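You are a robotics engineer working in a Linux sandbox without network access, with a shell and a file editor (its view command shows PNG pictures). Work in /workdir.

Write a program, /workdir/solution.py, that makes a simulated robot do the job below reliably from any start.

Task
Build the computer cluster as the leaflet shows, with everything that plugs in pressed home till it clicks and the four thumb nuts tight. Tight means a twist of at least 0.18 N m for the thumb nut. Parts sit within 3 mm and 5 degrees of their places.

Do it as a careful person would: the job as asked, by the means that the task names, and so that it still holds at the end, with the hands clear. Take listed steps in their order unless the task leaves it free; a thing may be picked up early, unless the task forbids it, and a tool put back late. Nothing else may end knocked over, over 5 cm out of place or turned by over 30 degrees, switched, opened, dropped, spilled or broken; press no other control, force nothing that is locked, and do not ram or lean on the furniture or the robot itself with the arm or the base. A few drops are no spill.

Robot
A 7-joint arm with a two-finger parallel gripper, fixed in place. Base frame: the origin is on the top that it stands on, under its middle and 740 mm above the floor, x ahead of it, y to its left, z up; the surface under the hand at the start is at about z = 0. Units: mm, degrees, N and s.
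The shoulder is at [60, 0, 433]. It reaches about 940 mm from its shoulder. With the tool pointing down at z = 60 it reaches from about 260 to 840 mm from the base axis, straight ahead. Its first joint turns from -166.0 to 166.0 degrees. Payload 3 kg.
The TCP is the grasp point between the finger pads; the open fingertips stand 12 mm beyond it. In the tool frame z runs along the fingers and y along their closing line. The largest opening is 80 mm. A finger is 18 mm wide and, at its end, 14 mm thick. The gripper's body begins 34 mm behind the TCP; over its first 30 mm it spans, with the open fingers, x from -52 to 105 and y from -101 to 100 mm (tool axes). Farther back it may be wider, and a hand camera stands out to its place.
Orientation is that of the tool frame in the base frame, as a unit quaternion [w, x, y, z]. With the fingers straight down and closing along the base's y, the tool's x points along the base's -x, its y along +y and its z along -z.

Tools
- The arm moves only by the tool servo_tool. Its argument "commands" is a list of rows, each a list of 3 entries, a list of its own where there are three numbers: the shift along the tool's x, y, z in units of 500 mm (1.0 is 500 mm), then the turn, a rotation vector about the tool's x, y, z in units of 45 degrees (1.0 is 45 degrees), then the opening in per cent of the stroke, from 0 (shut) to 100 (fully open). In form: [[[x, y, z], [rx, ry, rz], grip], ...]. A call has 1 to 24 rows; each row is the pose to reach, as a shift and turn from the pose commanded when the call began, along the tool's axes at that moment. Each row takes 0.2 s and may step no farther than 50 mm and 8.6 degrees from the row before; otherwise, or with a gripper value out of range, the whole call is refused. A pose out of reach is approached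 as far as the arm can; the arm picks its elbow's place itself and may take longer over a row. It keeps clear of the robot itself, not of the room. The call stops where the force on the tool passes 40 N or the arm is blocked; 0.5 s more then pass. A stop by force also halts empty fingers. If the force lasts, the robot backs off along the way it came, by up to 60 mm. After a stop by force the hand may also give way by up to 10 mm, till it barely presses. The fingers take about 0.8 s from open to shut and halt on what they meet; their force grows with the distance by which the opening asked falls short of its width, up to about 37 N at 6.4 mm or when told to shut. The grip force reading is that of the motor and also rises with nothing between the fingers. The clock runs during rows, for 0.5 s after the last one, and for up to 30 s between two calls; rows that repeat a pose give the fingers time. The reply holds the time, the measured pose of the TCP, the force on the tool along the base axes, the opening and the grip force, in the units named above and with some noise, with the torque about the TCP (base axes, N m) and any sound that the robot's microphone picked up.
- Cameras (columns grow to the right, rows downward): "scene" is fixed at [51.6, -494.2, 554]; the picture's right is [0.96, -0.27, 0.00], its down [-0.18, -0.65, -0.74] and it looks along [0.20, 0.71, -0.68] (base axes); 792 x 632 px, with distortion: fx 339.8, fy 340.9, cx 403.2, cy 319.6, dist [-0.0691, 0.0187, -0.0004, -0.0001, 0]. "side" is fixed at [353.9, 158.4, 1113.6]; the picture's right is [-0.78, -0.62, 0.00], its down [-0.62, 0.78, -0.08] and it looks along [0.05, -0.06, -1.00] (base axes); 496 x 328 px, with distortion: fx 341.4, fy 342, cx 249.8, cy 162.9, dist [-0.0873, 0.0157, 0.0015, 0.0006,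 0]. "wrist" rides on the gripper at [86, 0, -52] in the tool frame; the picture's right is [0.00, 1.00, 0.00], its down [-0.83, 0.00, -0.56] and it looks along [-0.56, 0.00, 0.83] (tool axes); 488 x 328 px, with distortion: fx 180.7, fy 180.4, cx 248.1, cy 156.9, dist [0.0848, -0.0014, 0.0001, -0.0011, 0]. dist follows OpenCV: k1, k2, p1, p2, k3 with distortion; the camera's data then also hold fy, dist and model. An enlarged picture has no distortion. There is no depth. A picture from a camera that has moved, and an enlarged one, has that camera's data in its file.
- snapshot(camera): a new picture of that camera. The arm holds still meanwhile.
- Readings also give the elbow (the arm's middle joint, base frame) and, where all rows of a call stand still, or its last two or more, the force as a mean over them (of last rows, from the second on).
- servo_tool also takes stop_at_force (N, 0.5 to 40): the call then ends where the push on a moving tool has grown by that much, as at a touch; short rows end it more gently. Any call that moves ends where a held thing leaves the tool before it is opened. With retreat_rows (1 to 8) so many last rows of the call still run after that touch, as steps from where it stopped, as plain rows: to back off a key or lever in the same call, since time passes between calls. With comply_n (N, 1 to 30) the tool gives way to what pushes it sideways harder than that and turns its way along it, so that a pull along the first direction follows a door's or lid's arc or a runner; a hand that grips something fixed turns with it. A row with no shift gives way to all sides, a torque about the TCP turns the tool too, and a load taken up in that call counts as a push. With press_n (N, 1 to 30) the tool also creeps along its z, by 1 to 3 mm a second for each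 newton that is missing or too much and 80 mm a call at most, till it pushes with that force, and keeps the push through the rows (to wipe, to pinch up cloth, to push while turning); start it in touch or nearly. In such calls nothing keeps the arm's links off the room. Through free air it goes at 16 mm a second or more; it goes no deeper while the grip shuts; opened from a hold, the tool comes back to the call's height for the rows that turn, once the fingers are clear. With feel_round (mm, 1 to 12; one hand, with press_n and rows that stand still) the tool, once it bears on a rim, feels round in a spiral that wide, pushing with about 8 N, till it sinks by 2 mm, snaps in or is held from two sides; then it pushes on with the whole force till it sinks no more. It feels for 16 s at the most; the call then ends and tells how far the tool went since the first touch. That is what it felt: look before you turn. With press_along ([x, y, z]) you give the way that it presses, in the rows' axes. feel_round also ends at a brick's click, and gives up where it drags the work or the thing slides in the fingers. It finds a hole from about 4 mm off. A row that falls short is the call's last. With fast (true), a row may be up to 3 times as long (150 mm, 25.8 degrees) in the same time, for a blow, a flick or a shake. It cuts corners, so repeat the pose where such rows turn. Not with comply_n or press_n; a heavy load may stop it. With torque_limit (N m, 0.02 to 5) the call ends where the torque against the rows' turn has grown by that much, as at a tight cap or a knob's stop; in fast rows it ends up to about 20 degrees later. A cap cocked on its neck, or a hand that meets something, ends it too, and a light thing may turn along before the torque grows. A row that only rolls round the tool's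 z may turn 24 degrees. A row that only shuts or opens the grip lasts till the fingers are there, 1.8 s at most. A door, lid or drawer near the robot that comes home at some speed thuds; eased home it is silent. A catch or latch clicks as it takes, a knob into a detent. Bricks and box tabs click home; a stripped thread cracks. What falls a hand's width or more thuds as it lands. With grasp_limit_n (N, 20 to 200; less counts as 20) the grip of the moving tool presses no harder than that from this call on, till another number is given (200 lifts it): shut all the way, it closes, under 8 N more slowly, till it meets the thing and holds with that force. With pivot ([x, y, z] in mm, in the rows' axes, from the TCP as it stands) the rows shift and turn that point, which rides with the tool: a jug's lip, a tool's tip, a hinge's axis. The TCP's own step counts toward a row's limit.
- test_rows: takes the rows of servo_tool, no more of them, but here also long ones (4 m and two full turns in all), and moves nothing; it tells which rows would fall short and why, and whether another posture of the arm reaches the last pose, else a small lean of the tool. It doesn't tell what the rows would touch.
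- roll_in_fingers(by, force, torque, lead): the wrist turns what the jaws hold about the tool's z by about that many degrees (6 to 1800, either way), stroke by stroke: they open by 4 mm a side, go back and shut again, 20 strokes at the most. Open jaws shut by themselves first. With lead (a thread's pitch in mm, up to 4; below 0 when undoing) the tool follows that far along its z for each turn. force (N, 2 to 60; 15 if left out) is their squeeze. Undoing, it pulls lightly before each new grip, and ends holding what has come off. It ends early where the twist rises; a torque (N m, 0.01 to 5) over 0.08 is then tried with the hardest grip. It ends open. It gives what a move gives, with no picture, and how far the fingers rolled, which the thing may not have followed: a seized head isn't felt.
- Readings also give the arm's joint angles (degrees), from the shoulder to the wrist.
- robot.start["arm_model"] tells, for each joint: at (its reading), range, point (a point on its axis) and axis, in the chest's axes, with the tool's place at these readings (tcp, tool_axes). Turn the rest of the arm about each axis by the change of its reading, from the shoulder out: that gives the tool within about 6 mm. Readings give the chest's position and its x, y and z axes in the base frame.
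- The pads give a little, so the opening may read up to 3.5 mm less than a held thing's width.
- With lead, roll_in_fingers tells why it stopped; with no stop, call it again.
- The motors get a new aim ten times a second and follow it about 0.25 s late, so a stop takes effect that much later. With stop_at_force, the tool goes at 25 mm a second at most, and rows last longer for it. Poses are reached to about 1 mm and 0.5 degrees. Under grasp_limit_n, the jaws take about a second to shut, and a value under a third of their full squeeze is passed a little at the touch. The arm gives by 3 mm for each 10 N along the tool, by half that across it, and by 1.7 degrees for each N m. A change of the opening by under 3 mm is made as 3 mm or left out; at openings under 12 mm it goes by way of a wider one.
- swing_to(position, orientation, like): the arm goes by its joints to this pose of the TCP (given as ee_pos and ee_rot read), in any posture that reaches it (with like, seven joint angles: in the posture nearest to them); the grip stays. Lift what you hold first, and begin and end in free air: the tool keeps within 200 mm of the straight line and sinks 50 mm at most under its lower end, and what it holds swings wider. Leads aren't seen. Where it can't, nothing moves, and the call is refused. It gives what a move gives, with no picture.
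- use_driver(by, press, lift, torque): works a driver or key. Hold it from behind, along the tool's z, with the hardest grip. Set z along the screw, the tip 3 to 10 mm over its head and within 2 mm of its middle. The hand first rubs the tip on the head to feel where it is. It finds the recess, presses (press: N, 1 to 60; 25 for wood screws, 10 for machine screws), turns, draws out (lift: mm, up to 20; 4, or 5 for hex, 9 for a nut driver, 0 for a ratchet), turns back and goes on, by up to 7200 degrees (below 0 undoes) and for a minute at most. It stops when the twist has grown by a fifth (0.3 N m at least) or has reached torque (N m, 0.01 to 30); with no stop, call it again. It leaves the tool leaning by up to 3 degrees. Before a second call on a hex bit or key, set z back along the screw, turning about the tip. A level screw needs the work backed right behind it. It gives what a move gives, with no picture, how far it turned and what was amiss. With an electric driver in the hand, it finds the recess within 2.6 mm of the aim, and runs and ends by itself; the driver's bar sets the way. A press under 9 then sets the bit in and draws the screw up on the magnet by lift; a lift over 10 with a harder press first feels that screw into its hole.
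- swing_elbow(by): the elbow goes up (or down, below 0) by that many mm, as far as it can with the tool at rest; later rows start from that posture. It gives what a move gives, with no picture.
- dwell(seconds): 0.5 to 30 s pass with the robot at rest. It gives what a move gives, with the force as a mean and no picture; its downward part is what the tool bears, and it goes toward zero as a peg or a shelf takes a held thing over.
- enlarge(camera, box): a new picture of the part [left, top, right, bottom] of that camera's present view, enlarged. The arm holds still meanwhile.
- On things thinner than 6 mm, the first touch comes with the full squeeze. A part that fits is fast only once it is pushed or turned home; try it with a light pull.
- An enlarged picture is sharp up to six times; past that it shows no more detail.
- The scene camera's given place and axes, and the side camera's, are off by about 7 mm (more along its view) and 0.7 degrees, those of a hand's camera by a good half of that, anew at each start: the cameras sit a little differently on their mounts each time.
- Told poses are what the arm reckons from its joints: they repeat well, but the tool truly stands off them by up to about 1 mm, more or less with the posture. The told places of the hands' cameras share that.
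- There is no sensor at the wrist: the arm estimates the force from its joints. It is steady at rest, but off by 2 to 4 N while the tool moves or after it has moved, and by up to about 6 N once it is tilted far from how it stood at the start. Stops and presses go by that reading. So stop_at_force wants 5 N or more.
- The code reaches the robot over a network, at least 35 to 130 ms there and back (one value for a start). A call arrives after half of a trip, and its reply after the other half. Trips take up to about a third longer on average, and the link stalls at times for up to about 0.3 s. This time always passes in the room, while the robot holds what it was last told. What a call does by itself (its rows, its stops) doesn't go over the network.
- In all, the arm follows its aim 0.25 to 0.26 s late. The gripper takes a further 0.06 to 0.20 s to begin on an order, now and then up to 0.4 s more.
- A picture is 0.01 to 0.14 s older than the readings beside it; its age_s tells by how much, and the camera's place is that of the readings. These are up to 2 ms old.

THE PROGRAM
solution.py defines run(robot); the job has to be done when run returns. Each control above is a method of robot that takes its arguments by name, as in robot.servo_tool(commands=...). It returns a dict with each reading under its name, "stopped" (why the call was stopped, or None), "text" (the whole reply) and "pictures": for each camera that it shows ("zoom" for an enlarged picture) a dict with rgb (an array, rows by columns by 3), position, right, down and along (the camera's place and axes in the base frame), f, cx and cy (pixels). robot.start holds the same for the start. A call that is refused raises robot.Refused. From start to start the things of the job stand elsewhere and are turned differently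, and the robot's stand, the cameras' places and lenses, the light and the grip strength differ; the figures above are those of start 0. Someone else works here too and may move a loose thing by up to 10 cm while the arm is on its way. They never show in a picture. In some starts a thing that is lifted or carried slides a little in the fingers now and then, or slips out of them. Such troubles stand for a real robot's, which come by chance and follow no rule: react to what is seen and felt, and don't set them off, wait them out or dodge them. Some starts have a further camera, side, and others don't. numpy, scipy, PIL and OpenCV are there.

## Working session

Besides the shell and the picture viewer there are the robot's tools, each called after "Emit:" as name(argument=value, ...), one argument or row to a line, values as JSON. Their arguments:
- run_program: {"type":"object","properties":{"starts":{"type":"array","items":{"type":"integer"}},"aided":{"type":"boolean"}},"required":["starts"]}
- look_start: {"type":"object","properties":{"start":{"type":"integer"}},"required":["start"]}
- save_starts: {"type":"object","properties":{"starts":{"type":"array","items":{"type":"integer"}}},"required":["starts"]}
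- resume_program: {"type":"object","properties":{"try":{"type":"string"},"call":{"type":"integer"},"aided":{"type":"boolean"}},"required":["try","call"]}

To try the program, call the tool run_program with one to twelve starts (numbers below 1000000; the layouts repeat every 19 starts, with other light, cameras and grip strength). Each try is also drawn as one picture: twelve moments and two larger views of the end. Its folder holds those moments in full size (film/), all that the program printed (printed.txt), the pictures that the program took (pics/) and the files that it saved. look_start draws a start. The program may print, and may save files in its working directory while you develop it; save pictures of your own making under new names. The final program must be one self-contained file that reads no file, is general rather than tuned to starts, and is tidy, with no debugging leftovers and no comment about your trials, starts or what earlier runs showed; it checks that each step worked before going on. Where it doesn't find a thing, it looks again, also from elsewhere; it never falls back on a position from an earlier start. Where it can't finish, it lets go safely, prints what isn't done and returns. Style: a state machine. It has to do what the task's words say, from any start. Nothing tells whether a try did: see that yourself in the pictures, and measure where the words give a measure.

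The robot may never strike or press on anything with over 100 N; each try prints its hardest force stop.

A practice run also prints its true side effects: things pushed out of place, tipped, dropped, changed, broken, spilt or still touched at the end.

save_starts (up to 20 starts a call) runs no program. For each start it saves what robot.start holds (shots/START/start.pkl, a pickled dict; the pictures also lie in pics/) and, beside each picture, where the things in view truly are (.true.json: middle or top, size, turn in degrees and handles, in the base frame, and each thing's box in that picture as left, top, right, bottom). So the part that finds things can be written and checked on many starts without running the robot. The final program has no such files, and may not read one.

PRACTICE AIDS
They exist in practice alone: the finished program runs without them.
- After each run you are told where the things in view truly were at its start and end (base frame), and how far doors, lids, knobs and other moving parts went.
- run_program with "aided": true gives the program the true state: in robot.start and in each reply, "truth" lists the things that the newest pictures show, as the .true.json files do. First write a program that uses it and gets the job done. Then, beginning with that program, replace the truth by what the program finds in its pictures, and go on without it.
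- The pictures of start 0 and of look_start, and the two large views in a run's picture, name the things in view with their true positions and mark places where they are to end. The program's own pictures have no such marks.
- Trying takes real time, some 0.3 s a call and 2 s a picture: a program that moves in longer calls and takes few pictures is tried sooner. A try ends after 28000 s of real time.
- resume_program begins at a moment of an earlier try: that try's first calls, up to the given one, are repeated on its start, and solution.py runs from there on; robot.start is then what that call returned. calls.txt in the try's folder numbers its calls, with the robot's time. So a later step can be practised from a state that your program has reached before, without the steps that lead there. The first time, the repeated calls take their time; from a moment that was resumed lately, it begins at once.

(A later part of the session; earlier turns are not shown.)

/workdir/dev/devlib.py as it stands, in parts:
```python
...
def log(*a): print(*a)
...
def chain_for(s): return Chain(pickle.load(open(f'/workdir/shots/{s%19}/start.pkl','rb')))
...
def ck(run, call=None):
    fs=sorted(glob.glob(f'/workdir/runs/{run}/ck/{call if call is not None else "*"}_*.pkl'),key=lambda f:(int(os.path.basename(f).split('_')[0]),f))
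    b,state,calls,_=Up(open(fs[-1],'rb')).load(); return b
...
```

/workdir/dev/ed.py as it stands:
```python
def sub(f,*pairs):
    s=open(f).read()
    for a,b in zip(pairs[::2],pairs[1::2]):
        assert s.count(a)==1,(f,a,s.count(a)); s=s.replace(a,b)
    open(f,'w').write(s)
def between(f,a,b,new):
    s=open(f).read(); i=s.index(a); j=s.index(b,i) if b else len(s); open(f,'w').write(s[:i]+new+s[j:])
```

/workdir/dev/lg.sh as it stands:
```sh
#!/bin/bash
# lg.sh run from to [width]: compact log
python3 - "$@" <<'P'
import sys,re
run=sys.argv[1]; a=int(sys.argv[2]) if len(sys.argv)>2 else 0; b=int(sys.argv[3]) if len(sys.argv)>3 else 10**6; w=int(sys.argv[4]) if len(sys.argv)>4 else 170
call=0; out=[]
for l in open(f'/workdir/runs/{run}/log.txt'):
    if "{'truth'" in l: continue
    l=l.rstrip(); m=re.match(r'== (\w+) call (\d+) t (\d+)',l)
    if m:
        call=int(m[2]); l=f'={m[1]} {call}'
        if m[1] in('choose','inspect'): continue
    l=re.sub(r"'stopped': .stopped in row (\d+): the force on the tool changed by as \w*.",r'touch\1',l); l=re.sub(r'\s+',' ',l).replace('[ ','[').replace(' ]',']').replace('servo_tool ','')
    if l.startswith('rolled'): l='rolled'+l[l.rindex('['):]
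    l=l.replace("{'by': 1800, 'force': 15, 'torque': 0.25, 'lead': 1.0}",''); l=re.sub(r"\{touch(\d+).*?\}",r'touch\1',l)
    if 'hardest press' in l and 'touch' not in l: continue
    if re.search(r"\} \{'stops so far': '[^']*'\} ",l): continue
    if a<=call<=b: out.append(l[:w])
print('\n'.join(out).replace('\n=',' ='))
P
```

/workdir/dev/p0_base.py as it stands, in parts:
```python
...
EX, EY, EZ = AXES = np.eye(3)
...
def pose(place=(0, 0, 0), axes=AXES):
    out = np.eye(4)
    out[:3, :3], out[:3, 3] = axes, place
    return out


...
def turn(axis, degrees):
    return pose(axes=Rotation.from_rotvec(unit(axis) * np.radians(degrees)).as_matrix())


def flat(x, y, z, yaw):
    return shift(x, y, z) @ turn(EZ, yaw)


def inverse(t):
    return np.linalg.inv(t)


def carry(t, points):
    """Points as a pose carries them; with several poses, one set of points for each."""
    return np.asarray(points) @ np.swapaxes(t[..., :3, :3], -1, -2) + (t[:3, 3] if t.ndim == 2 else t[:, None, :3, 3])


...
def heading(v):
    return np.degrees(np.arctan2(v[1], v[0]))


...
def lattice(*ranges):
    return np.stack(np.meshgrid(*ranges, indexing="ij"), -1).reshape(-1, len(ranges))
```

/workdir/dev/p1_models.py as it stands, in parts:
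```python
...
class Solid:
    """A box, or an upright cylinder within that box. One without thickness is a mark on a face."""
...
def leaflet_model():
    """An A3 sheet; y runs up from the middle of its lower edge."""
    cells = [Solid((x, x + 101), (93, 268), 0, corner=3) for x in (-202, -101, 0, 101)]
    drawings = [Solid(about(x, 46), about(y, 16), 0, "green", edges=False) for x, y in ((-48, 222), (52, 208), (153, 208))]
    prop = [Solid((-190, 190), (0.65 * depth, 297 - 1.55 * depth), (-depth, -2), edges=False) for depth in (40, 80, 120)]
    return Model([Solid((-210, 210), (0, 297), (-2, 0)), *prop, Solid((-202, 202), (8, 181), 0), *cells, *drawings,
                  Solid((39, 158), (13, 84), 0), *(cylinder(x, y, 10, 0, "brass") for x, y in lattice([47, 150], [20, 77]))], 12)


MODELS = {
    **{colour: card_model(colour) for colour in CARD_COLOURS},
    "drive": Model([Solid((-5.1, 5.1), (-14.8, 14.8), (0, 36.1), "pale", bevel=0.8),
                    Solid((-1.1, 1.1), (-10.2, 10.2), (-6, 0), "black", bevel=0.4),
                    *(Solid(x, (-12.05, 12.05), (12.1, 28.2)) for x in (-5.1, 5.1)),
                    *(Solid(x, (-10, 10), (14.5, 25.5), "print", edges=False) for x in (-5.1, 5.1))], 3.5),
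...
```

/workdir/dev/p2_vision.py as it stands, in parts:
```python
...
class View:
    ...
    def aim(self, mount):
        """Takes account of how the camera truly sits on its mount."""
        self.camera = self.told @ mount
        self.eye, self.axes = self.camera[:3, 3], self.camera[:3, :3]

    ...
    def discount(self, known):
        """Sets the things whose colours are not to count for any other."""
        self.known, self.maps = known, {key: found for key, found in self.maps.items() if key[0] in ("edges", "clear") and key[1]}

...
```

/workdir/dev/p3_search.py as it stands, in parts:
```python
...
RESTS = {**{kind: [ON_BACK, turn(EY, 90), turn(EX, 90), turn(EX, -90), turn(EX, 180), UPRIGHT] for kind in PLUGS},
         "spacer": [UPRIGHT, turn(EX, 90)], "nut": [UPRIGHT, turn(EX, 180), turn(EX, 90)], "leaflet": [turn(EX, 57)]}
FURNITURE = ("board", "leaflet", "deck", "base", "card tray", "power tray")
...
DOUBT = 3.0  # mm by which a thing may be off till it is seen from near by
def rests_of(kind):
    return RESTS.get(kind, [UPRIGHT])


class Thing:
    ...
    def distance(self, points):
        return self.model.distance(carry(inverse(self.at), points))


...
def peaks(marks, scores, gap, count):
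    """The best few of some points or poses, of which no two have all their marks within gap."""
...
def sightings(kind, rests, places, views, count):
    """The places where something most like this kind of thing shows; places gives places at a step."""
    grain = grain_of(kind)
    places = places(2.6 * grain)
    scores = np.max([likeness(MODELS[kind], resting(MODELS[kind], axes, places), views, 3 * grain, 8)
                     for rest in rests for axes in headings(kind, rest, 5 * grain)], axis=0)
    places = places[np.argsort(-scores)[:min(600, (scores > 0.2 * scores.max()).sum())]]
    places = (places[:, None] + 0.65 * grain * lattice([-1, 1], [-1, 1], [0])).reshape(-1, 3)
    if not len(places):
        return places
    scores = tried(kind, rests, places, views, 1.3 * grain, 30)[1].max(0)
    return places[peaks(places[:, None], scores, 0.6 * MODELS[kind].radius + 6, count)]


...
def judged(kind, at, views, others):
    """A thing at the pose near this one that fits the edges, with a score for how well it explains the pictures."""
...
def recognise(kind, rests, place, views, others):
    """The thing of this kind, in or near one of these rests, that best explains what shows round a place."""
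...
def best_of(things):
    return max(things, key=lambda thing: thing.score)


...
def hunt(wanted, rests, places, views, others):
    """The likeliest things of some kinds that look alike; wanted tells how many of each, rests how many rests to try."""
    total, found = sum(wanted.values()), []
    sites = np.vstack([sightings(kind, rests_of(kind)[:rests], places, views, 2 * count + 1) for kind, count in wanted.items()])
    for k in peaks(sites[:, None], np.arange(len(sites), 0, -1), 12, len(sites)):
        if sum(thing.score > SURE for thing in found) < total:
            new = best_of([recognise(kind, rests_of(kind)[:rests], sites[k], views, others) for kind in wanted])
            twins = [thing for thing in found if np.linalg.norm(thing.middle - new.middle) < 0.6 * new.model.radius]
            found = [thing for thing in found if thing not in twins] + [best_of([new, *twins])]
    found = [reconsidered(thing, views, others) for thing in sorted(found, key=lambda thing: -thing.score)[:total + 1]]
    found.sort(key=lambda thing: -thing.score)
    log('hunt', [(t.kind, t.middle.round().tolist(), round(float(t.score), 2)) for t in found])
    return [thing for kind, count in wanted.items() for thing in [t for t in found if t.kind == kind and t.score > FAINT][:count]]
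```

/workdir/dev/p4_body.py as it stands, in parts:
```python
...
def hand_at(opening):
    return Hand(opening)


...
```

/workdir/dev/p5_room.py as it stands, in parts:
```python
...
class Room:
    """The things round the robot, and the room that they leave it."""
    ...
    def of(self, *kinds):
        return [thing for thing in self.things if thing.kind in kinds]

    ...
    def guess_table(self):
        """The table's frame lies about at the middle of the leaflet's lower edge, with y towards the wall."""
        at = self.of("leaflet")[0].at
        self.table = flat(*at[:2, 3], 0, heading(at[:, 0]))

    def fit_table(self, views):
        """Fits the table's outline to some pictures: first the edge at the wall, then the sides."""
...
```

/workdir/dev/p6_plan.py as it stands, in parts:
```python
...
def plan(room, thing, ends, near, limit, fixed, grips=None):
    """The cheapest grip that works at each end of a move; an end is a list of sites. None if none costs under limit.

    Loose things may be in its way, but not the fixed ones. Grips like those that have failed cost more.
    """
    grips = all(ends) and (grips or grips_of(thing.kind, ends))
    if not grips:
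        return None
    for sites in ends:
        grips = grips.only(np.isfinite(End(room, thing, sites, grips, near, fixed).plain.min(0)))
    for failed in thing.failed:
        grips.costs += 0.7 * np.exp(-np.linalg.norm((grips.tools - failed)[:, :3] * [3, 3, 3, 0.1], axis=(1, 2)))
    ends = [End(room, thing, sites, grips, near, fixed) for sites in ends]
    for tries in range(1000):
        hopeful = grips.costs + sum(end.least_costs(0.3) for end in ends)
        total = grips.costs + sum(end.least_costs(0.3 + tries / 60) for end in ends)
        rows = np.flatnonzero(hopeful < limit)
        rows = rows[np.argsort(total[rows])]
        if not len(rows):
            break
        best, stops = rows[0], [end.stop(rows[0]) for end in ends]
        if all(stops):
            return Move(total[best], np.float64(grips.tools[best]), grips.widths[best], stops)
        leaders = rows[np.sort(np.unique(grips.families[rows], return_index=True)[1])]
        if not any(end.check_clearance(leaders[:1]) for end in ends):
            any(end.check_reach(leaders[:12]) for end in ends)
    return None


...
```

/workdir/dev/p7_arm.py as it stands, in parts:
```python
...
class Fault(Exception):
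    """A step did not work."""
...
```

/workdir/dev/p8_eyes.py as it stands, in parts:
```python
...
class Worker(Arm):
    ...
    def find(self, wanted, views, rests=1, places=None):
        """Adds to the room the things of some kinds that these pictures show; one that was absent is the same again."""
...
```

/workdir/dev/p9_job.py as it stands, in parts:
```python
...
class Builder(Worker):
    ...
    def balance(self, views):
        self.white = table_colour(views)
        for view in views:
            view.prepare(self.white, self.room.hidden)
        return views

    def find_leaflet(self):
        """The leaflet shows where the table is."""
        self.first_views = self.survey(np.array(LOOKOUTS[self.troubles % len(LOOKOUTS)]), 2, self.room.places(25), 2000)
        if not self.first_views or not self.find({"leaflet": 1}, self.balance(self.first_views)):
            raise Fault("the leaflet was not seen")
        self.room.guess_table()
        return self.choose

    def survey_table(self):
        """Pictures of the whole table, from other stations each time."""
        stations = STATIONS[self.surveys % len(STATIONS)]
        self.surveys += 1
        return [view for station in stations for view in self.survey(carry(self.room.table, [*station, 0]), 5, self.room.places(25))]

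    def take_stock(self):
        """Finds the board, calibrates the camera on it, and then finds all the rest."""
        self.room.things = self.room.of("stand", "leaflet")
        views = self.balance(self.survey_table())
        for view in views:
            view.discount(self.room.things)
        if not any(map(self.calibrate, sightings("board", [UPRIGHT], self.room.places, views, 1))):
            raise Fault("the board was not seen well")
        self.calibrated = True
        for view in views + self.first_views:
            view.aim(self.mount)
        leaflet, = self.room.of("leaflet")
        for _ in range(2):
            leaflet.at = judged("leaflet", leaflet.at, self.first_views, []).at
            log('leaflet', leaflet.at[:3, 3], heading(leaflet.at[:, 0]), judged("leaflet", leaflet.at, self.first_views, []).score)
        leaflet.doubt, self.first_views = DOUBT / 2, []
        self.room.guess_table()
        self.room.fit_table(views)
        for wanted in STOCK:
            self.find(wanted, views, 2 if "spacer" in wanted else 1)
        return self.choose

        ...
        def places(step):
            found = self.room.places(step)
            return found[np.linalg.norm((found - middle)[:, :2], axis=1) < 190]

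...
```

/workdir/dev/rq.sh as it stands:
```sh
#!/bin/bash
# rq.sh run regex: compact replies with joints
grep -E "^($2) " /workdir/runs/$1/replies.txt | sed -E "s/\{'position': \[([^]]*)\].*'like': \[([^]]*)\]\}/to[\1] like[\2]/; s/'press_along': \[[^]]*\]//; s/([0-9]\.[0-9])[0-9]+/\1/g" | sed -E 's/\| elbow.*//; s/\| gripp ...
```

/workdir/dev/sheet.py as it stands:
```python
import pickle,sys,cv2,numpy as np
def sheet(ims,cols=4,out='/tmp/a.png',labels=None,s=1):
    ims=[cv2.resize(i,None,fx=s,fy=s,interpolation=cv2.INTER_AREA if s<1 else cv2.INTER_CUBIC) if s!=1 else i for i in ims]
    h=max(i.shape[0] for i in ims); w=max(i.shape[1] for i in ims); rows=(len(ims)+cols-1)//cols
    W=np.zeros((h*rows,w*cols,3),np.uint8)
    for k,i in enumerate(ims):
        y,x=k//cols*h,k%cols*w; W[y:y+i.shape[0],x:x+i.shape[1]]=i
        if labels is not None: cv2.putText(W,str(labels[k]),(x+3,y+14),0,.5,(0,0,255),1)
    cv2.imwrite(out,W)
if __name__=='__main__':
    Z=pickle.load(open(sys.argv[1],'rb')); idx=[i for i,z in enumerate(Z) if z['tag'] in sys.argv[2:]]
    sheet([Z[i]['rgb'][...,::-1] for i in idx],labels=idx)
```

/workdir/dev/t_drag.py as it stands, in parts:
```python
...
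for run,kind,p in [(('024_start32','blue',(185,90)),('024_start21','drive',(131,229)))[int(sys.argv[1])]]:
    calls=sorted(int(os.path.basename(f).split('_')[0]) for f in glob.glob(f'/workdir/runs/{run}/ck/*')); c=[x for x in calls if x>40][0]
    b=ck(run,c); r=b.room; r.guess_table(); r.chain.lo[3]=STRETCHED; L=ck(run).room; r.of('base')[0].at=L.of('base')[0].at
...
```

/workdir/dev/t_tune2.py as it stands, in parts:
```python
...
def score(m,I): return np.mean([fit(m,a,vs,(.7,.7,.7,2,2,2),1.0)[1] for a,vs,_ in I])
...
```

View /workdir/pics/k.png

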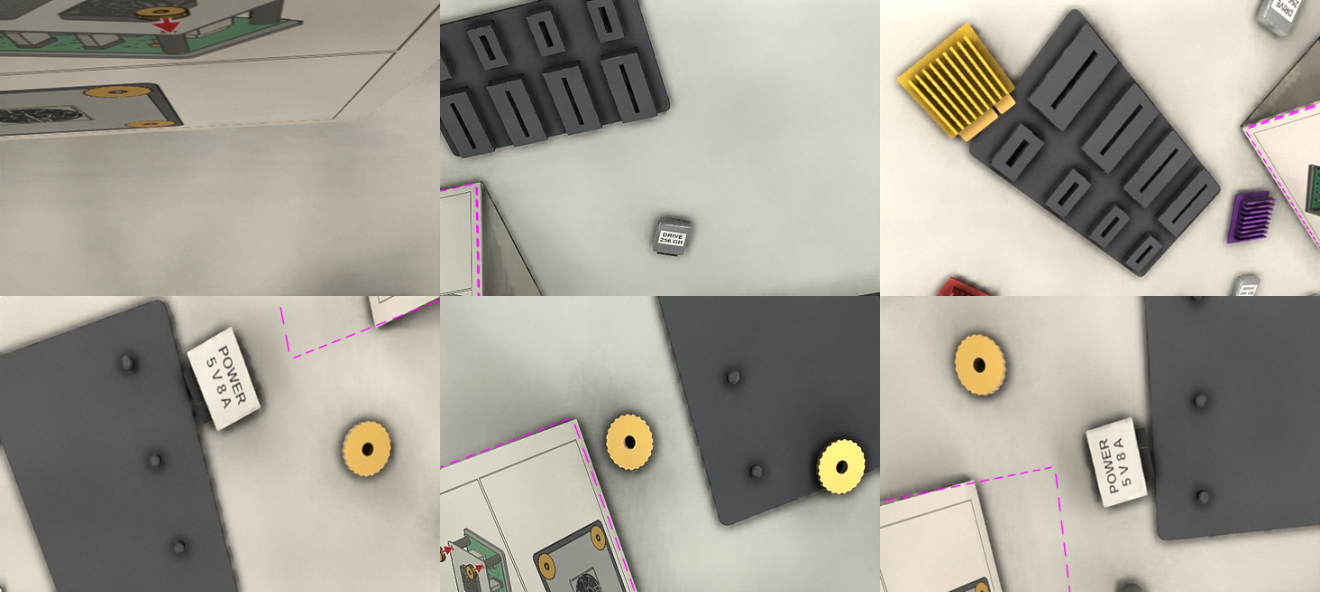

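```bash
cd /workdir/dev; cat > /tmp/e1.py <<'P'
from ed import *
sub('p1_models.py', '''    prop = [Solid((-190, 190), (0.65 * depth, 297 - 1.55 * depth), (-depth, -2), edges=False) for depth in (40, 80, 120)]
''', '''    prop = [Solid((-210, 210), (0.58 * depth - 11.1, 297 - 1.7 * depth), (-depth, -1), edges=False) for depth in (2, 40, 80, 120)]
''', '''    """An A3 sheet; y runs up''', '''    """An A3 sheet on its prop; y runs up''')
sub('p3_search.py', '"leaflet": [turn(EX, 57)]', '"leaflet": [turn(EX, 60)]')
sub('p9_job.py', '''            raise Fault("the leaflet was not seen")
        self.room.guess_table()
        return self.choose
''', '''            raise Fault("the leaflet was not seen")
        self.place_leaflet()
        return self.choose

    def place_leaflet(self):
        """Fits the leaflet to the first pictures. Its printed cells repeat, so it may stand one of them aside."""
        room, (leaflet,) = self.room, self.room.of("leaflet")
        for along, across, yaw in ((101, 8, 2.5), (8, 8, 2.5), (4, 4, 1.2)):
            room.guess_table()
            starts = [room.table @ flat(*offset) @ inverse(room.table) @ leaflet.at
                      for offset in lattice([-along, 0, along], [-across, 0, across], [0], [-yaw, 0, yaw])]
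            found = best_of([judged("leaflet", at, self.first_views, []) for at in starts])
            leaflet.at, leaflet.score = found.at, found.score
        log('leaflet', leaflet.at[:3, 3], heading(leaflet.at[:, 0]), leaflet.score)
        room.guess_table()
''')
between('p9_job.py', '''        leaflet, = self.room.of("leaflet")
        for _ in range(2):''', '''        self.room.fit_table(views)''', '''        self.place_leaflet()
        self.room.of("leaflet")[0].doubt, self.first_views = DOUBT / 2, []
''')
P
PYTHONPATH=. python3 /tmp/e1.py; cat > t_leaf.py <<'P'
from devlib import *
import devlib
devlib.log=lambda *a:None
for run in sorted(glob.glob('/workdir/runs/02[47]_*'))[int(sys.argv[1])::2]:
    run=run.split('/')[-1]
    calls=sorted(int(os.path.basename(f).split('_')[0]) for f in glob.glob(f'/workdir/runs/{run}/ck/*')); c=[x for x in calls if x>3][0]
    b=ck(run,c); L=ck(run); views=b.first_views; t0=time.time(); r=b.room; r.things=r.of('stand'); r.table=None
    b.find({'leaflet':1},b.balance(views)); l,=r.of('leaflet'); f=lambda:(l.at[:3,3].round(),round(heading(l.at[:,0]),1),round(l.score,2))
    o=[*f()]; b.place_leaflet(); o+=['|',*f()]
    for v in views: v.aim(L.mount)
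    b.place_leaflet(); print(run[:3]+run[-2:],*o,'|',*f(),round(time.time()-t0),flush=True)
P
(timeout 550 python3 t_leaf.py 0 > /tmp/a0.txt 2>&1 &  timeout 550 python3 t_leaf.py 1 > /tmp/a1.txt 2>&1; wait); cat /tmp/a0.txt /tmp/a1.txt | sed 's/np.float64//g' | sort | cut -c1-200
```

```text
                                            ^^
    b.find({'leaflet':1},b.balance(views)); l,=r.of('leaflet'); f=lambda:(l.at[:3,3].round(),round(heading(l.at[:,0]),1),round(l.score,2))
  File "/workdir/dev/t_leaf.py", line 8, in <module>
02419 [ 622. -119.   10.] -134.8 0.49 | [ 622. -119.   10.] -134.8 0.49 | [ 627. -117.    9.] -134.0 0.59 15
02421 [523. 121.   9.] -89.9 0.47 | [524. 123.  10.] -91.5 0.53 | [530. 124.  10.] -91.4 0.57 14
02422 [534. 335.  10.] -89.4 0.4 | [533. 343.  11.] -89.6 0.57 | [532. 344.  11.] -89.6 0.59 14
02423 [522. 376.  10.] -91.1 0.43 | [520. 375.   9.] -91.0 0.47 | [525. 377.  11.] -91.4 0.54 14
02424 [525.  91.  10.] -89.4 0.48 | [524.  91.  10.] -88.5 0.51 | [523.  97.  10.] -90.3 0.52 15
02425 [507. -48.   9.] -89.2 0.52 | [507. -48.   9.] -89.0 0.49 | [511. -50.  10.] -89.4 0.58 15
02427 [ 546. -176.    9.] -135.1 0.5 | [ 546. -176.    9.] -135.2 0.5 | [ 545. -177.    9.] -135.4 0.55 15
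02432 [514.  71.  10.] -89.6 0.48 | [512.  68.  12.] -89.1 0.58 | [514.  70.  10.] -89.1 0.6 13
02433 [531.  58.   9.] -88.2 0.46 | [535.  62.  11.] -89.4 0.53 | [536.  68.  10.] -89.7 0.55 13
02434 [ 536. -110.    9.] -133.2 0.47 | [ 536. -109.    8.] -133.3 0.47 | [ 535. -114.    8.] -134.9 0.57 14
02435 [508. 355.  10.] -89.5 0.46 | [509. 355.   9.] -90.1 0.49 | [511. 349.  10.] -89.9 0.52 13
02436 [524. 181.  10.] -90.3 0.62 | [524. 182.   9.] -90.2 0.62 | [522. 183.   9.] -89.8 0.61 13
02738 [ 623. -116.   10.] -134.7 0.49 | [ 623. -115.   10.] -135.1 0.49 | [ 628. -115.    9.] -134.3 0.55 14
02739 [512. 251.   9.] -92.3 0.39 | [506. 150.   9.] -90.5 0.54 | [510. 149.   9.] -89.8 0.59 13
02745 [ 556. -169.   10.] -138.4 0.51 | [ 556. -167.   10.] -139.5 0.52 | [ 552. -169.    9.] -138.8 0.54 15
02748 [509.  15.  10.] -88.9 0.5 | [509.  15.  10.] -88.8 0.51 | [512.  14.  10.] -89.0 0.55 14
02750 [514.  63.  10.] -88.9 0.46 | [515.  64.   9.] -89.4 0.49 | [514.  61.  10.] -89.6 0.52 13
02753 [ 533. -114.    9.] -136.3 0.51 | [ 533. -115.    9.] -135.9 0.51 | [ 536. -114.    9.] -134.6 0.56 13
02756 [502.   4.  10.] -90.8 0.49 | [504.   3.  11.] -89.5 0.52 | [503.   7.  10.] -89.6 0.56 15
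Traceback (most recent call last):
ValueError: not enough values to unpack (expected 1, got 0)
```

```bash
cd /workdir/dev; cat > t_leaf2.py <<'P'
from devlib import *
import devlib
for run in sorted(glob.glob('/workdir/runs/02[347]_*'))[int(sys.argv[1])::2]:
    run=run.split('/')[-1]
    calls=sorted(int(os.path.basename(f).split('_')[0]) for f in glob.glob(f'/workdir/runs/{run}/ck/*')); c=[x for x in calls if x>3][0]
    b=ck(run,c); L=ck(run); views=b.first_views; t0=time.time(); r=b.room; r.things=r.of('stand'); r.table=None
    if not views or not L.room.of('leaflet'): continue
    b.balance(views); true=L.room.of('leaflet')[0].at; true=carry(flat(*true[:2,3],9.6,heading(true[:,0]))@turn(EX,60),MODELS['leaflet'].middle)
    for v in views: v.discount(r.things)
    s=sightings('leaflet',rests_of('leaflet'),r.places,views,6)
    print(run[:3]+run[9:],[(int(np.linalg.norm((p-true)[:2])),round(float(recognise('leaflet',rests_of('leaflet'),p,views,[]).score),2)) for p in s],round(time.time()-t0),flush=True)
P
(timeout 550 python3 t_leaf2.py 0 > /tmp/a0.txt 2>&1 &  timeout 550 python3 t_leaf2.py 1 > /tmp/a1.txt 2>&1; wait); cat /tmp/a0.txt /tmp/a1.txt | sort | cut -c1-100
```

```text
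0231 [(91, 0.45), (547, 0.13), (416, 0.13), (95, 0.22), (575, 0.24), (553, 0.0)] 3
02311 [(310, 0.18), (288, 0.19), (5, 0.5), (496, 0.13), (471, 0.12)] 3
02312 [(8, 0.58), (494, 0.15), (206, 0.15), (382, 0.22), (201, 0.17), (563, 0.11)] 3
02314 [(3, 0.53), (573, 0.14), (199, 0.25), (296, 0.0), (206, 0.0), (454, 0.0)] 3
0234 [(19, 0.52), (345, 0.2), (511, 0.13), (214, 0.18), (335, 0.0), (457, 0.0)] 3
0239 [(7, 0.51), (603, 0.15), (421, 0.13), (506, 0.11), (277, 0.15), (194, 0.19)] 3
02419 [(7, 0.49), (432, 0.17), (379, 0.11), (201, 0.2), (226, 0.11), (572, 0.0)] 3
02421 [(5, 0.47), (383, 0.14), (580, 0.11), (354, 0.14), (187, 0.12), (522, 0.0)] 3
02422 [(7, 0.4), (222, 0.0), (559, 0.13), (390, 0.08), (510, 0.0), (398, 0.0)] 3
02423 [(8, 0.43), (507, 0.12), (346, 0.19), (216, 0.18), (336, 0.0), (466, 0.33)] 3
02424 [(4, 0.48), (341, 0.13), (553, 0.16), (400, 0.13), (198, 0.22), (566, 0.17)] 3
02425 [(2, 0.52), (175, 0.16), (700, 0.0), (494, 0.19), (337, 0.0), (169, 0.14)] 3
02427 [(4, 0.5), (457, 0.19), (429, 0.17), (631, 0.0), (505, 0.0), (209, 0.0)] 3
02432 [(8, 0.48), (389, 0.23), (585, 0.0), (210, 0.0), (229, 0.14)] 2
02433 [(7, 0.46), (635, 0.0), (454, 0.0), (196, 0.24), (290, 0.0), (560, 0.0)] 2
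02434 [(9, 0.47), (389, 0.11), (277, 0.0), (304, 0.0), (565, 0.1), (489, 0.1)] 3
02435 [(18, 0.46), (321, 0.13), (528, 0.11), (434, 0.0), (203, 0.0), (458, 0.0)] 3
02436 [(2, 0.62), (379, 0.16), (476, 0.13), (545, 0.0), (201, 0.0), (314, 0.11)] 2
02738 [(8, 0.49), (423, 0.17), (373, 0.11), (192, 0.21), (218, 0.14), (565, 0.0)] 3
02739 [(20, 0.39), (382, 0.14), (502, 0.12), (546, 0.13), (192, 0.24), (449, 0.0)] 3
02740 [(107, 0.12), (387, 0.14), (593, 0.0), (357, 0.15), (232, 0.11), (523, 0.12)] 3
02745 [(24, 0.51), (565, 0.13), (499, 0.12), (656, 0.11), (207, 0.18), (377, 0.13)] 3
02747 [(3, 0.52), (587, 0.17), (416, 0.16), (511, 0.11), (184, 0.0), (213, 0.0)] 3
02748 [(11, 0.5), (443, 0.17), (641, 0.0), (220, 0.0), (283, 0.0), (188, 0.12)] 2
02749 [(319, 0.19), (294, 0.23), (13, 0.56), (536, 0.17), (479, 0.15)] 2
02750 [(9, 0.46), (432, 0.18), (431, 0.17), (209, 0.13), (430, 0.0), (599, 0.13)] 3
02751 [(489, 0.21), (13, 0.49), (202, 0.0), (216, 0.0), (620, 0.14), (424, 0.0)] 2
02753 [(9, 0.51), (452, 0.0), (271, 0.0), (436, 0.14), (380, 0.0), (192, 0.2)] 3
02754 [(299, 0.2), (3, 0.5), (527, 0.0), (502, 0.13), (204, 0.14), (457, 0.0)] 2
02756 [(4, 0.49), (393, 0.19), (226, 0.0), (592, 0.14), (176, 0.0), (432, 0.17)] 3
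```

```bash
cd /workdir/dev; cat > /tmp/e1.py <<'P'
from ed import *
sub('p3_search.py', "peaks(places[:, None], scores, 0.6 * MODELS[kind].radius + 6, count)]", "peaks(places[:, None], scores, min(0.6 * MODELS[kind].radius + 6, 80), count)]",
'''    sites = np.vstack([sightings(kind, rests_of(kind)[:rests], places, views, 2 * count + 1) for kind, count in wanted.items()])
''', '''    sites = np.vstack([sightings(kind, rests_of(kind)[:rests], places, views, 2 * count + 1 + 9 * (kind == "leaflet"))
                       for kind, count in wanted.items()])
''')
sub('p9_job.py', '''        self.place_leaflet()
        return self.choose
''', '''        if self.place_leaflet() < 0.42 - 0.02 * self.troubles:
            self.room.things, self.room.table = self.room.of("stand"), None
            raise Fault("the leaflet was not seen well")
        return self.choose
''', '''Its printed cells repeat, so it may stand one of them aside."""''', '''Its printed cells repeat, so it may stand one aside. Gives its score."""''',
'''leaflet.score)
        room.guess_table()
''', '''leaflet.score)
        room.guess_table()
        return leaflet.score
''')
P
PYTHONPATH=. python3 /tmp/e1.py; sed -i "s#02\[47\]_\*#02[37]_*#; s/    b.find({'leaflet':1}/    if not views: continue\n    b.find({'leaflet':1}/" t_leaf.py
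(timeout 550 python3 t_leaf.py 0 > /tmp/a0.txt 2>&1 &  timeout 550 python3 t_leaf.py 1 > /tmp/a1.txt 2>&1; wait); cat /tmp/a0.txt /tmp/a1.txt | sed 's/np.float64//g' | sort | cut -c1-200
```

```text
02311 [508. 268.   9.] -91.5 0.5 | [509. 266.  10.] -92.5 0.51 | [514. 266.  11.] -91.3 0.53 16
02312 [517.  60.  10.] -89.4 0.58 | [517.  60.  11.] -89.2 0.59 | [514.  61.  10.] -89.2 0.58 17
02314 [537.  61.  10.] -89.0 0.53 | [536.  63.  12.] -89.4 0.57 | [535.  67.  10.] -89.5 0.59 14
023t1 [512. 154.   9.] -90.1 0.59 | [513. 154.   8.] -90.0 0.57 | [510. 150.   9.] -89.8 0.6 16
023t4 [522. 381.   9.] -90.9 0.52 | [522. 380.   9.] -91.0 0.52 | [525. 377.  10.] -91.0 0.56 16
023t9 [520.  51.   9.] -88.9 0.51 | [522.  52.   9.] -89.4 0.54 | [519.  47.  10.] -88.8 0.55 16
02738 [ 623. -116.   10.] -134.7 0.49 | [ 623. -115.   10.] -135.1 0.49 | [ 628. -115.    9.] -134.3 0.55 16
02739 [506. 150.   9.] -90.4 0.54 | [506. 150.   9.] -90.5 0.54 | [510. 149.   9.] -89.8 0.59 17
02740 [526. 117.  10.] -91.5 0.54 | [527. 114.   9.] -92.0 0.57 | [532. 121.  10.] -91.4 0.6 17
02745 [ 556. -169.   10.] -138.4 0.51 | [ 556. -167.   10.] -139.5 0.52 | [ 552. -169.    9.] -138.8 0.54 17
02747 [524.  46.   9.] -89.3 0.52 | [526.  44.   8.] -89.3 0.49 | [519.  47.   9.] -89.3 0.56 16
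02748 [509.  15.  10.] -88.9 0.5 | [509.  15.  10.] -88.8 0.51 | [512.  14.  10.] -89.0 0.55 16
02749 [516. 270.   9.] -91.8 0.56 | [516. 270.   9.] -91.7 0.57 | [515. 266.  10.] -91.2 0.58 17
02750 [514.  63.  10.] -88.9 0.46 | [515.  64.   9.] -89.4 0.49 | [514.  61.  10.] -89.6 0.52 18
02751 [510.  64.  10.] -89.3 0.49 | [509.  64.  11.] -89.4 0.49 | [514.  70.  10.] -88.9 0.54 15
02753 [ 533. -114.    9.] -136.3 0.51 | [ 533. -115.    9.] -135.9 0.51 | [ 536. -114.    9.] -134.6 0.56 16
02754 [511. 355.   9.] -90.4 0.5 | [512. 355.   8.] -90.4 0.49 | [511. 351.  10.] -90.0 0.53 15
02756 [502.   4.  10.] -90.8 0.49 | [504.   3.  11.] -89.5 0.52 | [503.   7.  10.] -89.6 0.56 16
```

```bash
cd /workdir/dev; grep -E "^hunt|^DRAG|CORNERED|close (drive|blue)" /workdir/runs/027_start40/log.txt | grep -A30 -m1 CORNERED | cut -c1-140 | head -14; grep -A12 -m1 "^DRAG" /workdir/runs/027_start40/log.txt | cut -c1-220; grep -B1 "^DRAG" /workdir/runs/027_start40/log.txt | grep ==  | cut -c1-30 | tr '\n' ' '
```

```text
CORNERED drive [132.83 229.42   6.16]
[2] close drive [131.58 229.3    5.1 ] 0.77 moved [1.45 3.51] up [ 1.   -0.02 -0.    5.13]
CORNERED drive [131.58 229.3    5.1 ]
DRAG drive False [[ -0.11  -0.75  -0.65]
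[3] close drive [146.15 248.94  25.13] 0.24 moved [16.65 89.54] up [ 0.03 -0.24  0.97 10.54]
CORNERED drive [132.41 230.07   8.37]
[5] close drive [131.52 229.64   5.56] 0.72 moved [2.69 2.19] up [1.   0.01 0.01 5.37]
CORNERED drive [131.52 229.64   5.33]
DRAG drive False [[ -0.03  -0.78  -0.63]
[6] close drive [151.04 251.57  21.19] 0.26 moved [11.61 90.24] up [-0.   -0.05  1.    6.16]
CORNERED drive [131.78 229.94   9.65]
[8] close drive [131.38 229.38   5.21] 0.76 moved [4.37 0.68] up [ 1.   -0.01  0.01  5.09]
CORNERED drive [131.38 229.38   5.16]
DRAG drive False [[ -0.02  -0.76  -0.65]
DRAG drive False [[ -0.11  -0.75  -0.65]
 [ 92.59 210.84  18.89]] [24.1  20.22  0.  ]
   travel 105 2
   ! 135 servo_tool {'stop_at_force': 12} {'out of reach, approached as far as the arm can': "row 3 (row 3: the arm would meet the robot's body; short by "} [0.1, 0.1, 1.1]
   ! 136 servo_tool {'stop_at_force': 8} {'out of reach, approached as far as the arm can': "row 1 (row 1: the arm would meet the robot's body; short by "} [0.2, 0.4, 1.1]
== inspect call 138 t 163 wall 782 cpu 201 367MB
   travel 0 1
   travel 0 1
[3] close drive [146.15 248.94  25.13] 0.24 moved [16.65 89.54] up [ 0.03 -0.24  0.97 10.54]
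== choose call 144 t 170 wall 789 cpu 202 367MB
== search_near call 144 t 170 wall 789 cpu 202 367MB
   travel 0 1
   travel 0 1
== drag call 131 t 122 wall 75 == drag call 168 t 204 wall 91 == drag call 207 t 282 wall 10 == drag call 247 t 361 wall 13 == drag call 286 t 443 wall 15 == drag call 328 t 525 wall 16 == drag call 372 t 610 wall 18 == drag call 406 t 690 wall 19 
```

```bash
cd /workdir/dev; cat > t_body.py <<'P'
from devlib import *
import re
ch=chain_for(0); room=Room(ch); stand=room.things[0]; rows=[]
for f in sorted(glob.glob('/workdir/runs/02[3467]_*/replies.txt')):
    run=f.split('/')[-2]; best=(99,)
    for l in open(f):
        m=re.search(r'ee_pos: (\[.*?\]) \| ee_rot: (\[.*?\]).*?grip_width: ([\d.]+)',l)
        if not m: continue
        p=np.array(eval(m[1]))
        if p[0]>330 or abs(p[1]-45)>360 or p[2]>160: continue
        w,x,y,z=eval(m[2]); tool=pose(p,Rotation.from_quat([x,y,z,w]).as_matrix()); hand=hand_at(round(float(m[3])))
        pts=carry(inverse(tool),stand.model.shell)
        d=[min(pc.distance(pts).min(),stand.distance(carry(tool,pc.corners)).min()) for pc in hand.pieces]
        body="meet the robot's body" in l
        if body and min(d)<40: print('BODY',run[:3]+run[9:],l.split()[0],p,np.round(d),re.search(r'short by ([^)]*)',l)[1][:30])
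        elif min(d)<best[0]: best=(round(float(min(d)),1),int(np.argmin(d)),l.split()[0],p.round())
    if best[0]<9: print('ok',run[:3]+run[9:],*best)
P
timeout 550 python3 t_body.py | cut -c1-150 | awk '/BODY/{k=$2; if(n[k]++<5)print; next}1' | head -50
```

```text
ok 0231 7.5 4 783 [245. 222.  62.]
ok 02419 5.9 3 1366 [ 201. -127.   41.]
ok 02424 5.9 0 639 [166. 188.  80.]
ok 02425 4.7 2 256 [216. 241.  68.]
ok 02433 7.1 2 1659 [234. 149.  75.]
ok 02434 4.6 3 1506 [ 201. -134.   23.]
ok 02435 6.3 3 1419 [ 208. -111.   44.]
ok 02436 7.4 3 1726 [ 207. -142.   42.]
ok 02619 4.8 3 227 [ 192. -115.   23.]
ok 02632 5.2 2 142 [186.  71.  34.]
ok 02634 4.8 3 302 [ 190. -124.   25.]
ok 02635 8.2 3 308 [201.  81.  45.]
ok 02738 5.2 3 1466 [ 192. -116.   23.]
BODY 02740 135 [ 92.6 211.  120.9] [  5.   6.  36.  47. 100.  74.] 17.0 mm and 0.0 degrees
BODY 02740 136 [ 92.6 211.  120.9] [  5.   6.  36.  47. 100.  74.] 9.0 mm and 0.0 degrees
BODY 02740 172 [ 93.4 210.9 120.1] [  4.   6.  39.  50. 100.  77.] 11.0 mm and 0.0 degrees
BODY 02740 173 [ 93.5 210.9 120.2] [  4.   6.  39.  50. 100.  77.] 9.0 mm and 0.0 degrees
BODY 02740 211 [ 94.1 211.4 120.2] [  5.   6.  41.  52. 101.  78.] 11.0 mm and 0.0 degrees
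ok 02745 6.9 2 1782 [ 131. -184.   44.]
ok 02747 4.4 2 1399 [232. 151.  74.]
ok 02748 3.7 2 1534 [ 141. -233.   48.]
BODY 02751 186 [ 77.4 230.2 110.3] [ 3.  3. 42. 53. 93. 78.] 8.0 mm and 0.0 degrees
BODY 02751 187 [ 77.3 230.2 110.4] [ 4.  4. 42. 53. 93. 78.] 9.0 mm and 0.0 degrees
BODY 02751 188 [ 77.5 230.2 109.4] [ 3.  3. 41. 52. 92. 77.] 0.0 mm and 0.0 degrees
BODY 02751 943 [151.3 208.  119. ] [  4.   4.  39.  50. 103.  77.] 16.0 mm and 0.0 degrees
BODY 02751 944 [151.3 208.1 119.1] [  4.   4.  39.  50. 103.  77.] 9.0 mm and 0.0 degrees
ok 02751 3.4 2 151 [188.  80.  34.]
ok 02753 5.4 3 1571 [ 191. -124.   24.]
ok 02754 6.0 3 1262 [ 208. -112.   44.]
```

```bash
cd /workdir/dev; grep -E -A1 "^DRAG|^PICK blue" /workdir/runs/027_start51/log.txt | grep -v "^--" | tr -d '\n' | sed 's/DRAG/\nDRAG/g; s/PICK/\nPICK/g' | tr -s ' ' | cut -c1-150; echo; grep -E "close blue|^   !.*(body|passed)|FAULT|CORNERED" /workdir/runs/027_start51/log.txt | cut -c1-120 | head -44
```

```text
DRAG blue True [[ -0.38 0.26 -0.89] [187.18 80.52 33.93]] [ 0. 53.46 0. ]
DRAG blue True [[ -0.52 -0.62 -0.59] [194.31 169.17 31.17]] [-84.26 70.71 0. ]
DRAG blue True [[ -0.1 -0.52 -0.85] [ 77.59 230.34 31.81]] [ 0. 110. 0.]
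PICK blue 15.6 w36 tcp[14 32 18] -> table 30° [117. 206. 4.] 30° [182. 450. 4.] travel 75 2
DRAG blue False [[ -0.08 -0.76 -0.64] [150.92 208.58 17.8 ]] [-109.58 9.59 0. ]
PICK blue 11.6 w36 tcp[17 25 18] -> table 30° [120. 216. 4.] 30° [208. 500. 4.] travel 60 2
DRAG blue False [[ 0. -0.77 -0.64] [153.63 208.56 18.77]] [-109.58 9.59 0. ]
DRAG blue False [[ 0.06 -0.77 -0.63] [148.35 208.8 19.27]] [-109.58 9.59 0. ]
DRAG blue False [[ -0.09 -0.76 -0.65] [148.5 208.72 17.83]] [-109.58 9.59 0. ]
DRAG blue False [[ -0.06 -0.77 -0.63] [146.52 209.04 17.76]] [-109.58 9.59 0. ]

CORNERED blue [186.66  92.14  13.06]
[3] close blue [184.26  90.03   7.88] 0.71 moved [5.71 1.38] up [ 1.   -0.01  0.    3.56]
CORNERED blue [184.26  90.03   7.92]
[4] close blue [184.31 143.58   7.48] 0.73 moved [1.34 0.45] up [ 1.   -0.    0.01  3.13]
CORNERED blue [184.31 143.58   7.72]
[5] close blue [100.16 209.45   7.92] 0.73 moved [4.72 0.77] up [ 1.   -0.   -0.    3.74]
CORNERED blue [100.16 209.45   7.94]
   ! 186 servo_tool {'stop_at_force': 12} {'out of reach, approached as far as the arm can': "row 3 (row 3: the arm woul
   ! 187 servo_tool {'stop_at_force': 8} {'out of reach, approached as far as the arm can': "row 1 (row 1: the arm would
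   ! 188 servo_tool {'press_n': 8, 'press_along': [-0.5212163875545457, -0.07361840500121991, 0.8502433815030056]} {'out
[6] close blue [ 99.57 319.51   7.94] 0.0 moved [25.39 90.75] up [ 0.    0.    1.   -9.56]
CORNERED blue [100.33 209.45  11.94]
[8] close blue [100.11 209.82   8.2 ] 0.71 moved [3.17 3.39] up [ 1.    0.01 -0.    3.96]
FAULT the blue is not where it was
[78] close blue [ 99.91 209.58   7.89] 0.71 moved [0.34 0.56] up [ 1.    0.01 -0.    3.64]
FAULT the purple is not in the fingers
   ! 943 servo_tool {'stop_at_force': 12} {'out of reach, approached as far as the arm can': "row 3 (row 3: the arm woul
   ! 944 servo_tool {'stop_at_force': 8} {'out of reach, approached as far as the arm can': "row 1 (row 1: the arm would
[141] close blue [ -9.5  218.9    7.92] 0.0 moved [25.39 90.76] up [ 0.    0.    1.   -9.58]
FAULT the arm did not get through
FAULT the arm did not get through
[143] close blue [102.57 219.58   7.83] 0.54 moved [31.37 91.37] up [ 1.   -0.01  0.    3.55]
FAULT the blue is not where it was
[145] close blue [ 99.98 209.42   8.05] 0.73 moved [10.48  0.16] up [ 1.   -0.   -0.    3.83]
   ! 1006 servo_tool {'stop_at_force': 12} {'out of reach, approached as far as the arm can': "row 3 (row 3: the arm wou
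   ! 1007 servo_tool {'stop_at_force': 8} {'out of reach, approached as far as the arm can': "row 1 (row 1: the arm woul
   ! 1008 servo_tool {'stop_at_force': 15} {'out of reach, approached as far as the arm can': "row 17 (row 17: the arm w
[146] close blue [ 23.84 221.51   7.81] 0.01 moved [ 4.42 10.24] up [ 1.   -0.02  0.04  2.94]
[148] close blue [100.37 208.69   7.4 ] 0.73 moved [1.57 1.82] up [ 1.   -0.    0.01  2.94]
   ! 1044 servo_tool {'stop_at_force': 12} {'out of reach, approached as far as the arm can': "row 3 (row 3: the arm wou
   ! 1045 servo_tool {'stop_at_force': 8} {'out of reach, approached as far as the arm can': "row 1 (row 1: the arm woul
[149] close blue [-10.73 224.2    7.57] 0.01 moved [ 38.48 174.17] up [ 1.   -0.02 -0.06  4.4 ]
[151] close blue [ 99.96 209.62   7.93] 0.74 moved [2.85 3.72] up [ 1.   -0.   -0.    3.76]
   ! 1075 servo_tool {'stop_at_force': 12} {'out of reach, approached as far as the arm can': "row 3 (row 3: the arm wou
   ! 1076 servo_tool {'stop_at_force': 8} {'out of reach, approached as far as the arm can': "row 1 (row 1: the arm woul
   ! 1077 servo_tool {'stop_at_force': 15} {'out of reach, approached as far as the arm can': "row 4 (row 4: the arm wou
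[152] close blue [100.16 209.48   8.2 ] 0.7 moved [12.39  0.51] up [1.   0.01 0.   3.91]
   ! 1089 servo_tool {'stop_at_force': 12} {'out of reach, approached as far as the arm can': "row 3 (row 3: the arm wou
   ! 1090 servo_tool {'stop_at_force': 8} {'out of reach, approached as far as the arm can': "row 1 (row 1: the arm woul
[153] close blue [-12.12 219.83   8.68] 0.02 moved [ 6.26 17.44] up [ 1.   -0.01  0.01  4.25]
[155] close blue [100.13 209.82   8.03] 0.74 moved [2.83 4.35] up [ 1.    0.   -0.01  3.87]
```

```bash
cd /workdir/dev; ./lg.sh 027_start48 1515 1575 190 | grep -v "^ travel" | head -24; ./rq.sh 027_start48 "153[89]|154[0-2]" 200; echo; grep -n "EARLY" -B14 /workdir/runs/027_start49/log.txt | grep -v travel | cut -c1-150; grep -E "^hunt \[\('nut|close nut|glance nut|PICK nut" /workdir/runs/027_start49/log.txt | cut -c1-190 | head -24
```

```text
=release 1515
opened [-0.35 0.38 -0.15] [-1.1, 0.9, 0.3]
[295] close deck [133.57 -232.33 11.61] 0.68 moved [1.13 0.48] up [-0. -0. 1. 0.11] =pick 1527
PICK deck 7.0 w14 tcp[0 -7 27] -> table 25° [134. -232. 0.] 25° [200. -400. 0.]
[296] glance deck 0.8 [0.14 0.35 0.24] [-0.05 -0.04 -0.06]
at grip [0.12 0.24 0.2 0.14 -0.31 0.17]
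[297] note deck 0.77 [-0.01 -0. 0. -0. -0.04 -0.] 13.8 =lift 1539
 ! 1540 {} {'stopped': 'stopped in row 1: the force on the tool passed its limit at '} [0.8, 0.4, 0.4]
 ! 1541 {} {'stopped': 'stopped in row 1: the force on the tool passed its limit at '} [-0.2, 2.5, 0.4]
[298] load deck 0.95 [0. 0. 0.] 13.9
[299] note deck 0.76 [-0.24 -0.01 0.02 -0.03 0.01 -0.05] 13.9 =bring 1544
[300] load deck 0.89 [-0.69 2.22 -1.27] 13.8 SLID =replan 1548
REPLAN deck 0.8 w14 tcp[0 -7 29] -> table 26° [200. -400. 0.] =bring 1548
[301] load deck 0.89 [-0. -0. 0.] 13.8 =put_down 1551
 ! 1553 {'stop_at_force': 6} touch5 [1.6, -0.1, -3.0]
 standoff [0.21 -0.23 1.82] [1.6, -0.1, -3.0] =release 1553
opened [0.33 -0.06 -1.89] [1.7, -0.2, -0.6]
[302] close deck [199.66 -400. 11.3] 0.68 moved [2.11 0.78] up [0. 0. 1. -0.2]
[303] close in site board 0.71 [-0.52 0.27 -0.17 -0.44 0.09 0.38] =pick 1573
PICK deck 1.3 w14 tcp[0 0 19] -> goal 0° [200. -400. -0.] -0° [284. 50. 78.]
[304] glance deck 0.8 [0.01 -0.17 0.39] [-0.01 -0.05 -0.06]
at grip [0.76 -0.06 0.18 -0.19 0.09 0.03]
[305] note deck 0.6 [0.02 -0. 0.02 0.03 0.1 -0.] 13.9
1538  {} [0. 0. 0.] t1787.9 |  [140.9, -232.6, 26.9] | force: [-0.4, 2.7, 0.2] | w 13.8 | q [-48.4, 37.5, -18.7, 154.2, -69.8, 9.9, 13.7] 
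1539 enlarge {'camera': 'wrist', 'box': [12, 16, 476, 328]}  1.1 times; it has an f, cx and cy of its own
1540  {} [ 18.7  -0.   -40.9 ] t1790.2 |  [141.0, -232.8, 27.0] | force: [0.8, 0.4, 0.4] | w 13.9 | q [-48.3, 37.5, -18.7, 154.1, -69.9, 9.9, 13.8] 
1541  {} [ 15.7 -24.5 -42.1 ] t1791.4 |  [140.9, -232.7, 26.9] | force: [-0.2, 2.5, 0.4] | w 13.9 | q [-48.5, 37.5, -18.6, 154.2, -69.7, 10.0, 13.6] 
1542  {} [ 17.7 -24.5 -46.8] t1793.2 |  [140.6, -257.8, 77.4] | force: [0.3, 2.0, -4.3] | w 13.9 | q [-55.3, 24.5, -14.2, 158.6, -58.7, 18.4, -2.0] 

1456-== choose call 2504 t 3045 wall 5389 cpu 287 285MB
1457-== search_near call 2504 t 3045 wall 5389 cpu 287 285MB
1463-[388] hunt [('nut', [336.0, -55.0, 14.0], 0.61), ('nut', [336.0, -56.0, 15.0], 0.61)]
1464-== choose call 2529 t 3063 wall 5416 cpu 289 285MB
1465-== inspect call 2529 t 3063 wall 5416 cpu 289 285MB
1468-[389] close nut [337.69 -57.56  13.28] 0.46 moved [ 12.52 157.84] up [ 0.    0.97 -0.26 15.33]
1469-== choose call 2535 t 3071 wall 5424 cpu 290 285MB
1470:EARLY STOP
hunt [('nut', [545.0, -47.0, 7.0], 0.75), ('nut', [404.0, -90.0, 10.0], 0.74), ('nut', [409.0, -173.0, 10.0], 0.68), ('nut', [338.0, -55.0, 15.0], 0.59), ('nut', [331.0, -71.0, 17.0], 0.2)]
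[308] close nut [541.68 -47.91   8.77] 0.81 moved [4.1  1.86] up [-0.02 -0.    1.    0.77]
PICK nut 2.4 w25 tcp[ 0  0 17] -> goal -1° [542. -48.   1.] -0° [335. 150.  81.]
[310] glance nut 0.08 [0.79 0.   0.  ] [-0.   -0.01 -0.  ]
[311] close nut [541.68 -47.91   8.77] 0.0 moved [  0.13 178.59] up [0.   0.   1.   0.77]
[313] close nut [ 555.54 -138.34    7.95] 0.87 moved [2.37 7.47] up [-0.01 -0.01  1.   -0.05]
PICK nut 2.8 w25 tcp[ 0  0 19] -> goal 0° [ 556. -138.   -0.] -0° [335. 150.  81.]
[314] glance nut 0.78 [-0.37 -0.6   0.02] [-0.03  0.08  0.  ]
[323] close nut [400.93 -89.32  13.01] 0.85 moved [ 4.33 21.19] up [-0.    0.    1.    5.01]
PICK nut 3.2 w25 tcp[ 0  0 16] -> goal 0° [401. -89.   5.] -0° [232. 149.  82.]
[324] glance nut 0.72 [-0.37 -0.03 -0.33] [-0.01  0.22 -0.  ]
[333] close nut [ 405.18 -170.47   12.41] 0.72 moved [4.91 3.51] up [ 0.04  1.   -0.01 12.45]
PICK nut 7.9 w25 tcp[ 6  0 21] -> table -35° [ 407. -163.   13.] 55° [ 475. -300.    0.]
[334] glance nut 0.57 [-0.61 -0.42  0.08] [-0.6  -0.09 -0.  ]
[339] close nut [ 475.14 -298.59    8.89] 0.75 moved [1.42 1.11] up [-0.02  0.01  1.    0.89]
PICK nut 2.1 w25 tcp[ 0  0 17] -> goal -1° [ 475. -298.    1.] 0° [332. 352.  82.]
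[340] glance nut 0.58 [-0.55 -0.32 -0.33] [-0.01  0.26 -0.01]
[349] close nut [335.38 -54.37   9.21] 0.45 moved [ 7.13 30.03] up [-0.1  -0.16 -0.98 17.06]
[351] close nut [337.06 -57.71  13.57] 0.46 moved [ 11.09 159.74] up [ 0.24  0.93 -0.27 15.72]
[353] close nut [337.15 -57.56  13.24] 0.46 moved [ 12.03 178.85] up [ 0.02  0.97 -0.25 15.24]
[355] close nut [337.66 -57.66  13.31] 0.45 moved [ 10.15 158.78] up [-0.08  0.97 -0.23 15.12]
[357] close nut [335.75 -54.86   7.4 ] 0.46 moved [ 16.42 177.1 ] up [-0.11  0.03  0.99 -0.55]
[359] close nut [337.27 -57.77  14.19] 0.45 moved [ 11.89 158.33] up [-0.06  0.96 -0.27 16.32]
[361] close nut [337.27 -57.46  13.7 ] 0.46 moved [ 19.32 165.7 ] up [ 0.16  0.95 -0.28 15.93]
```

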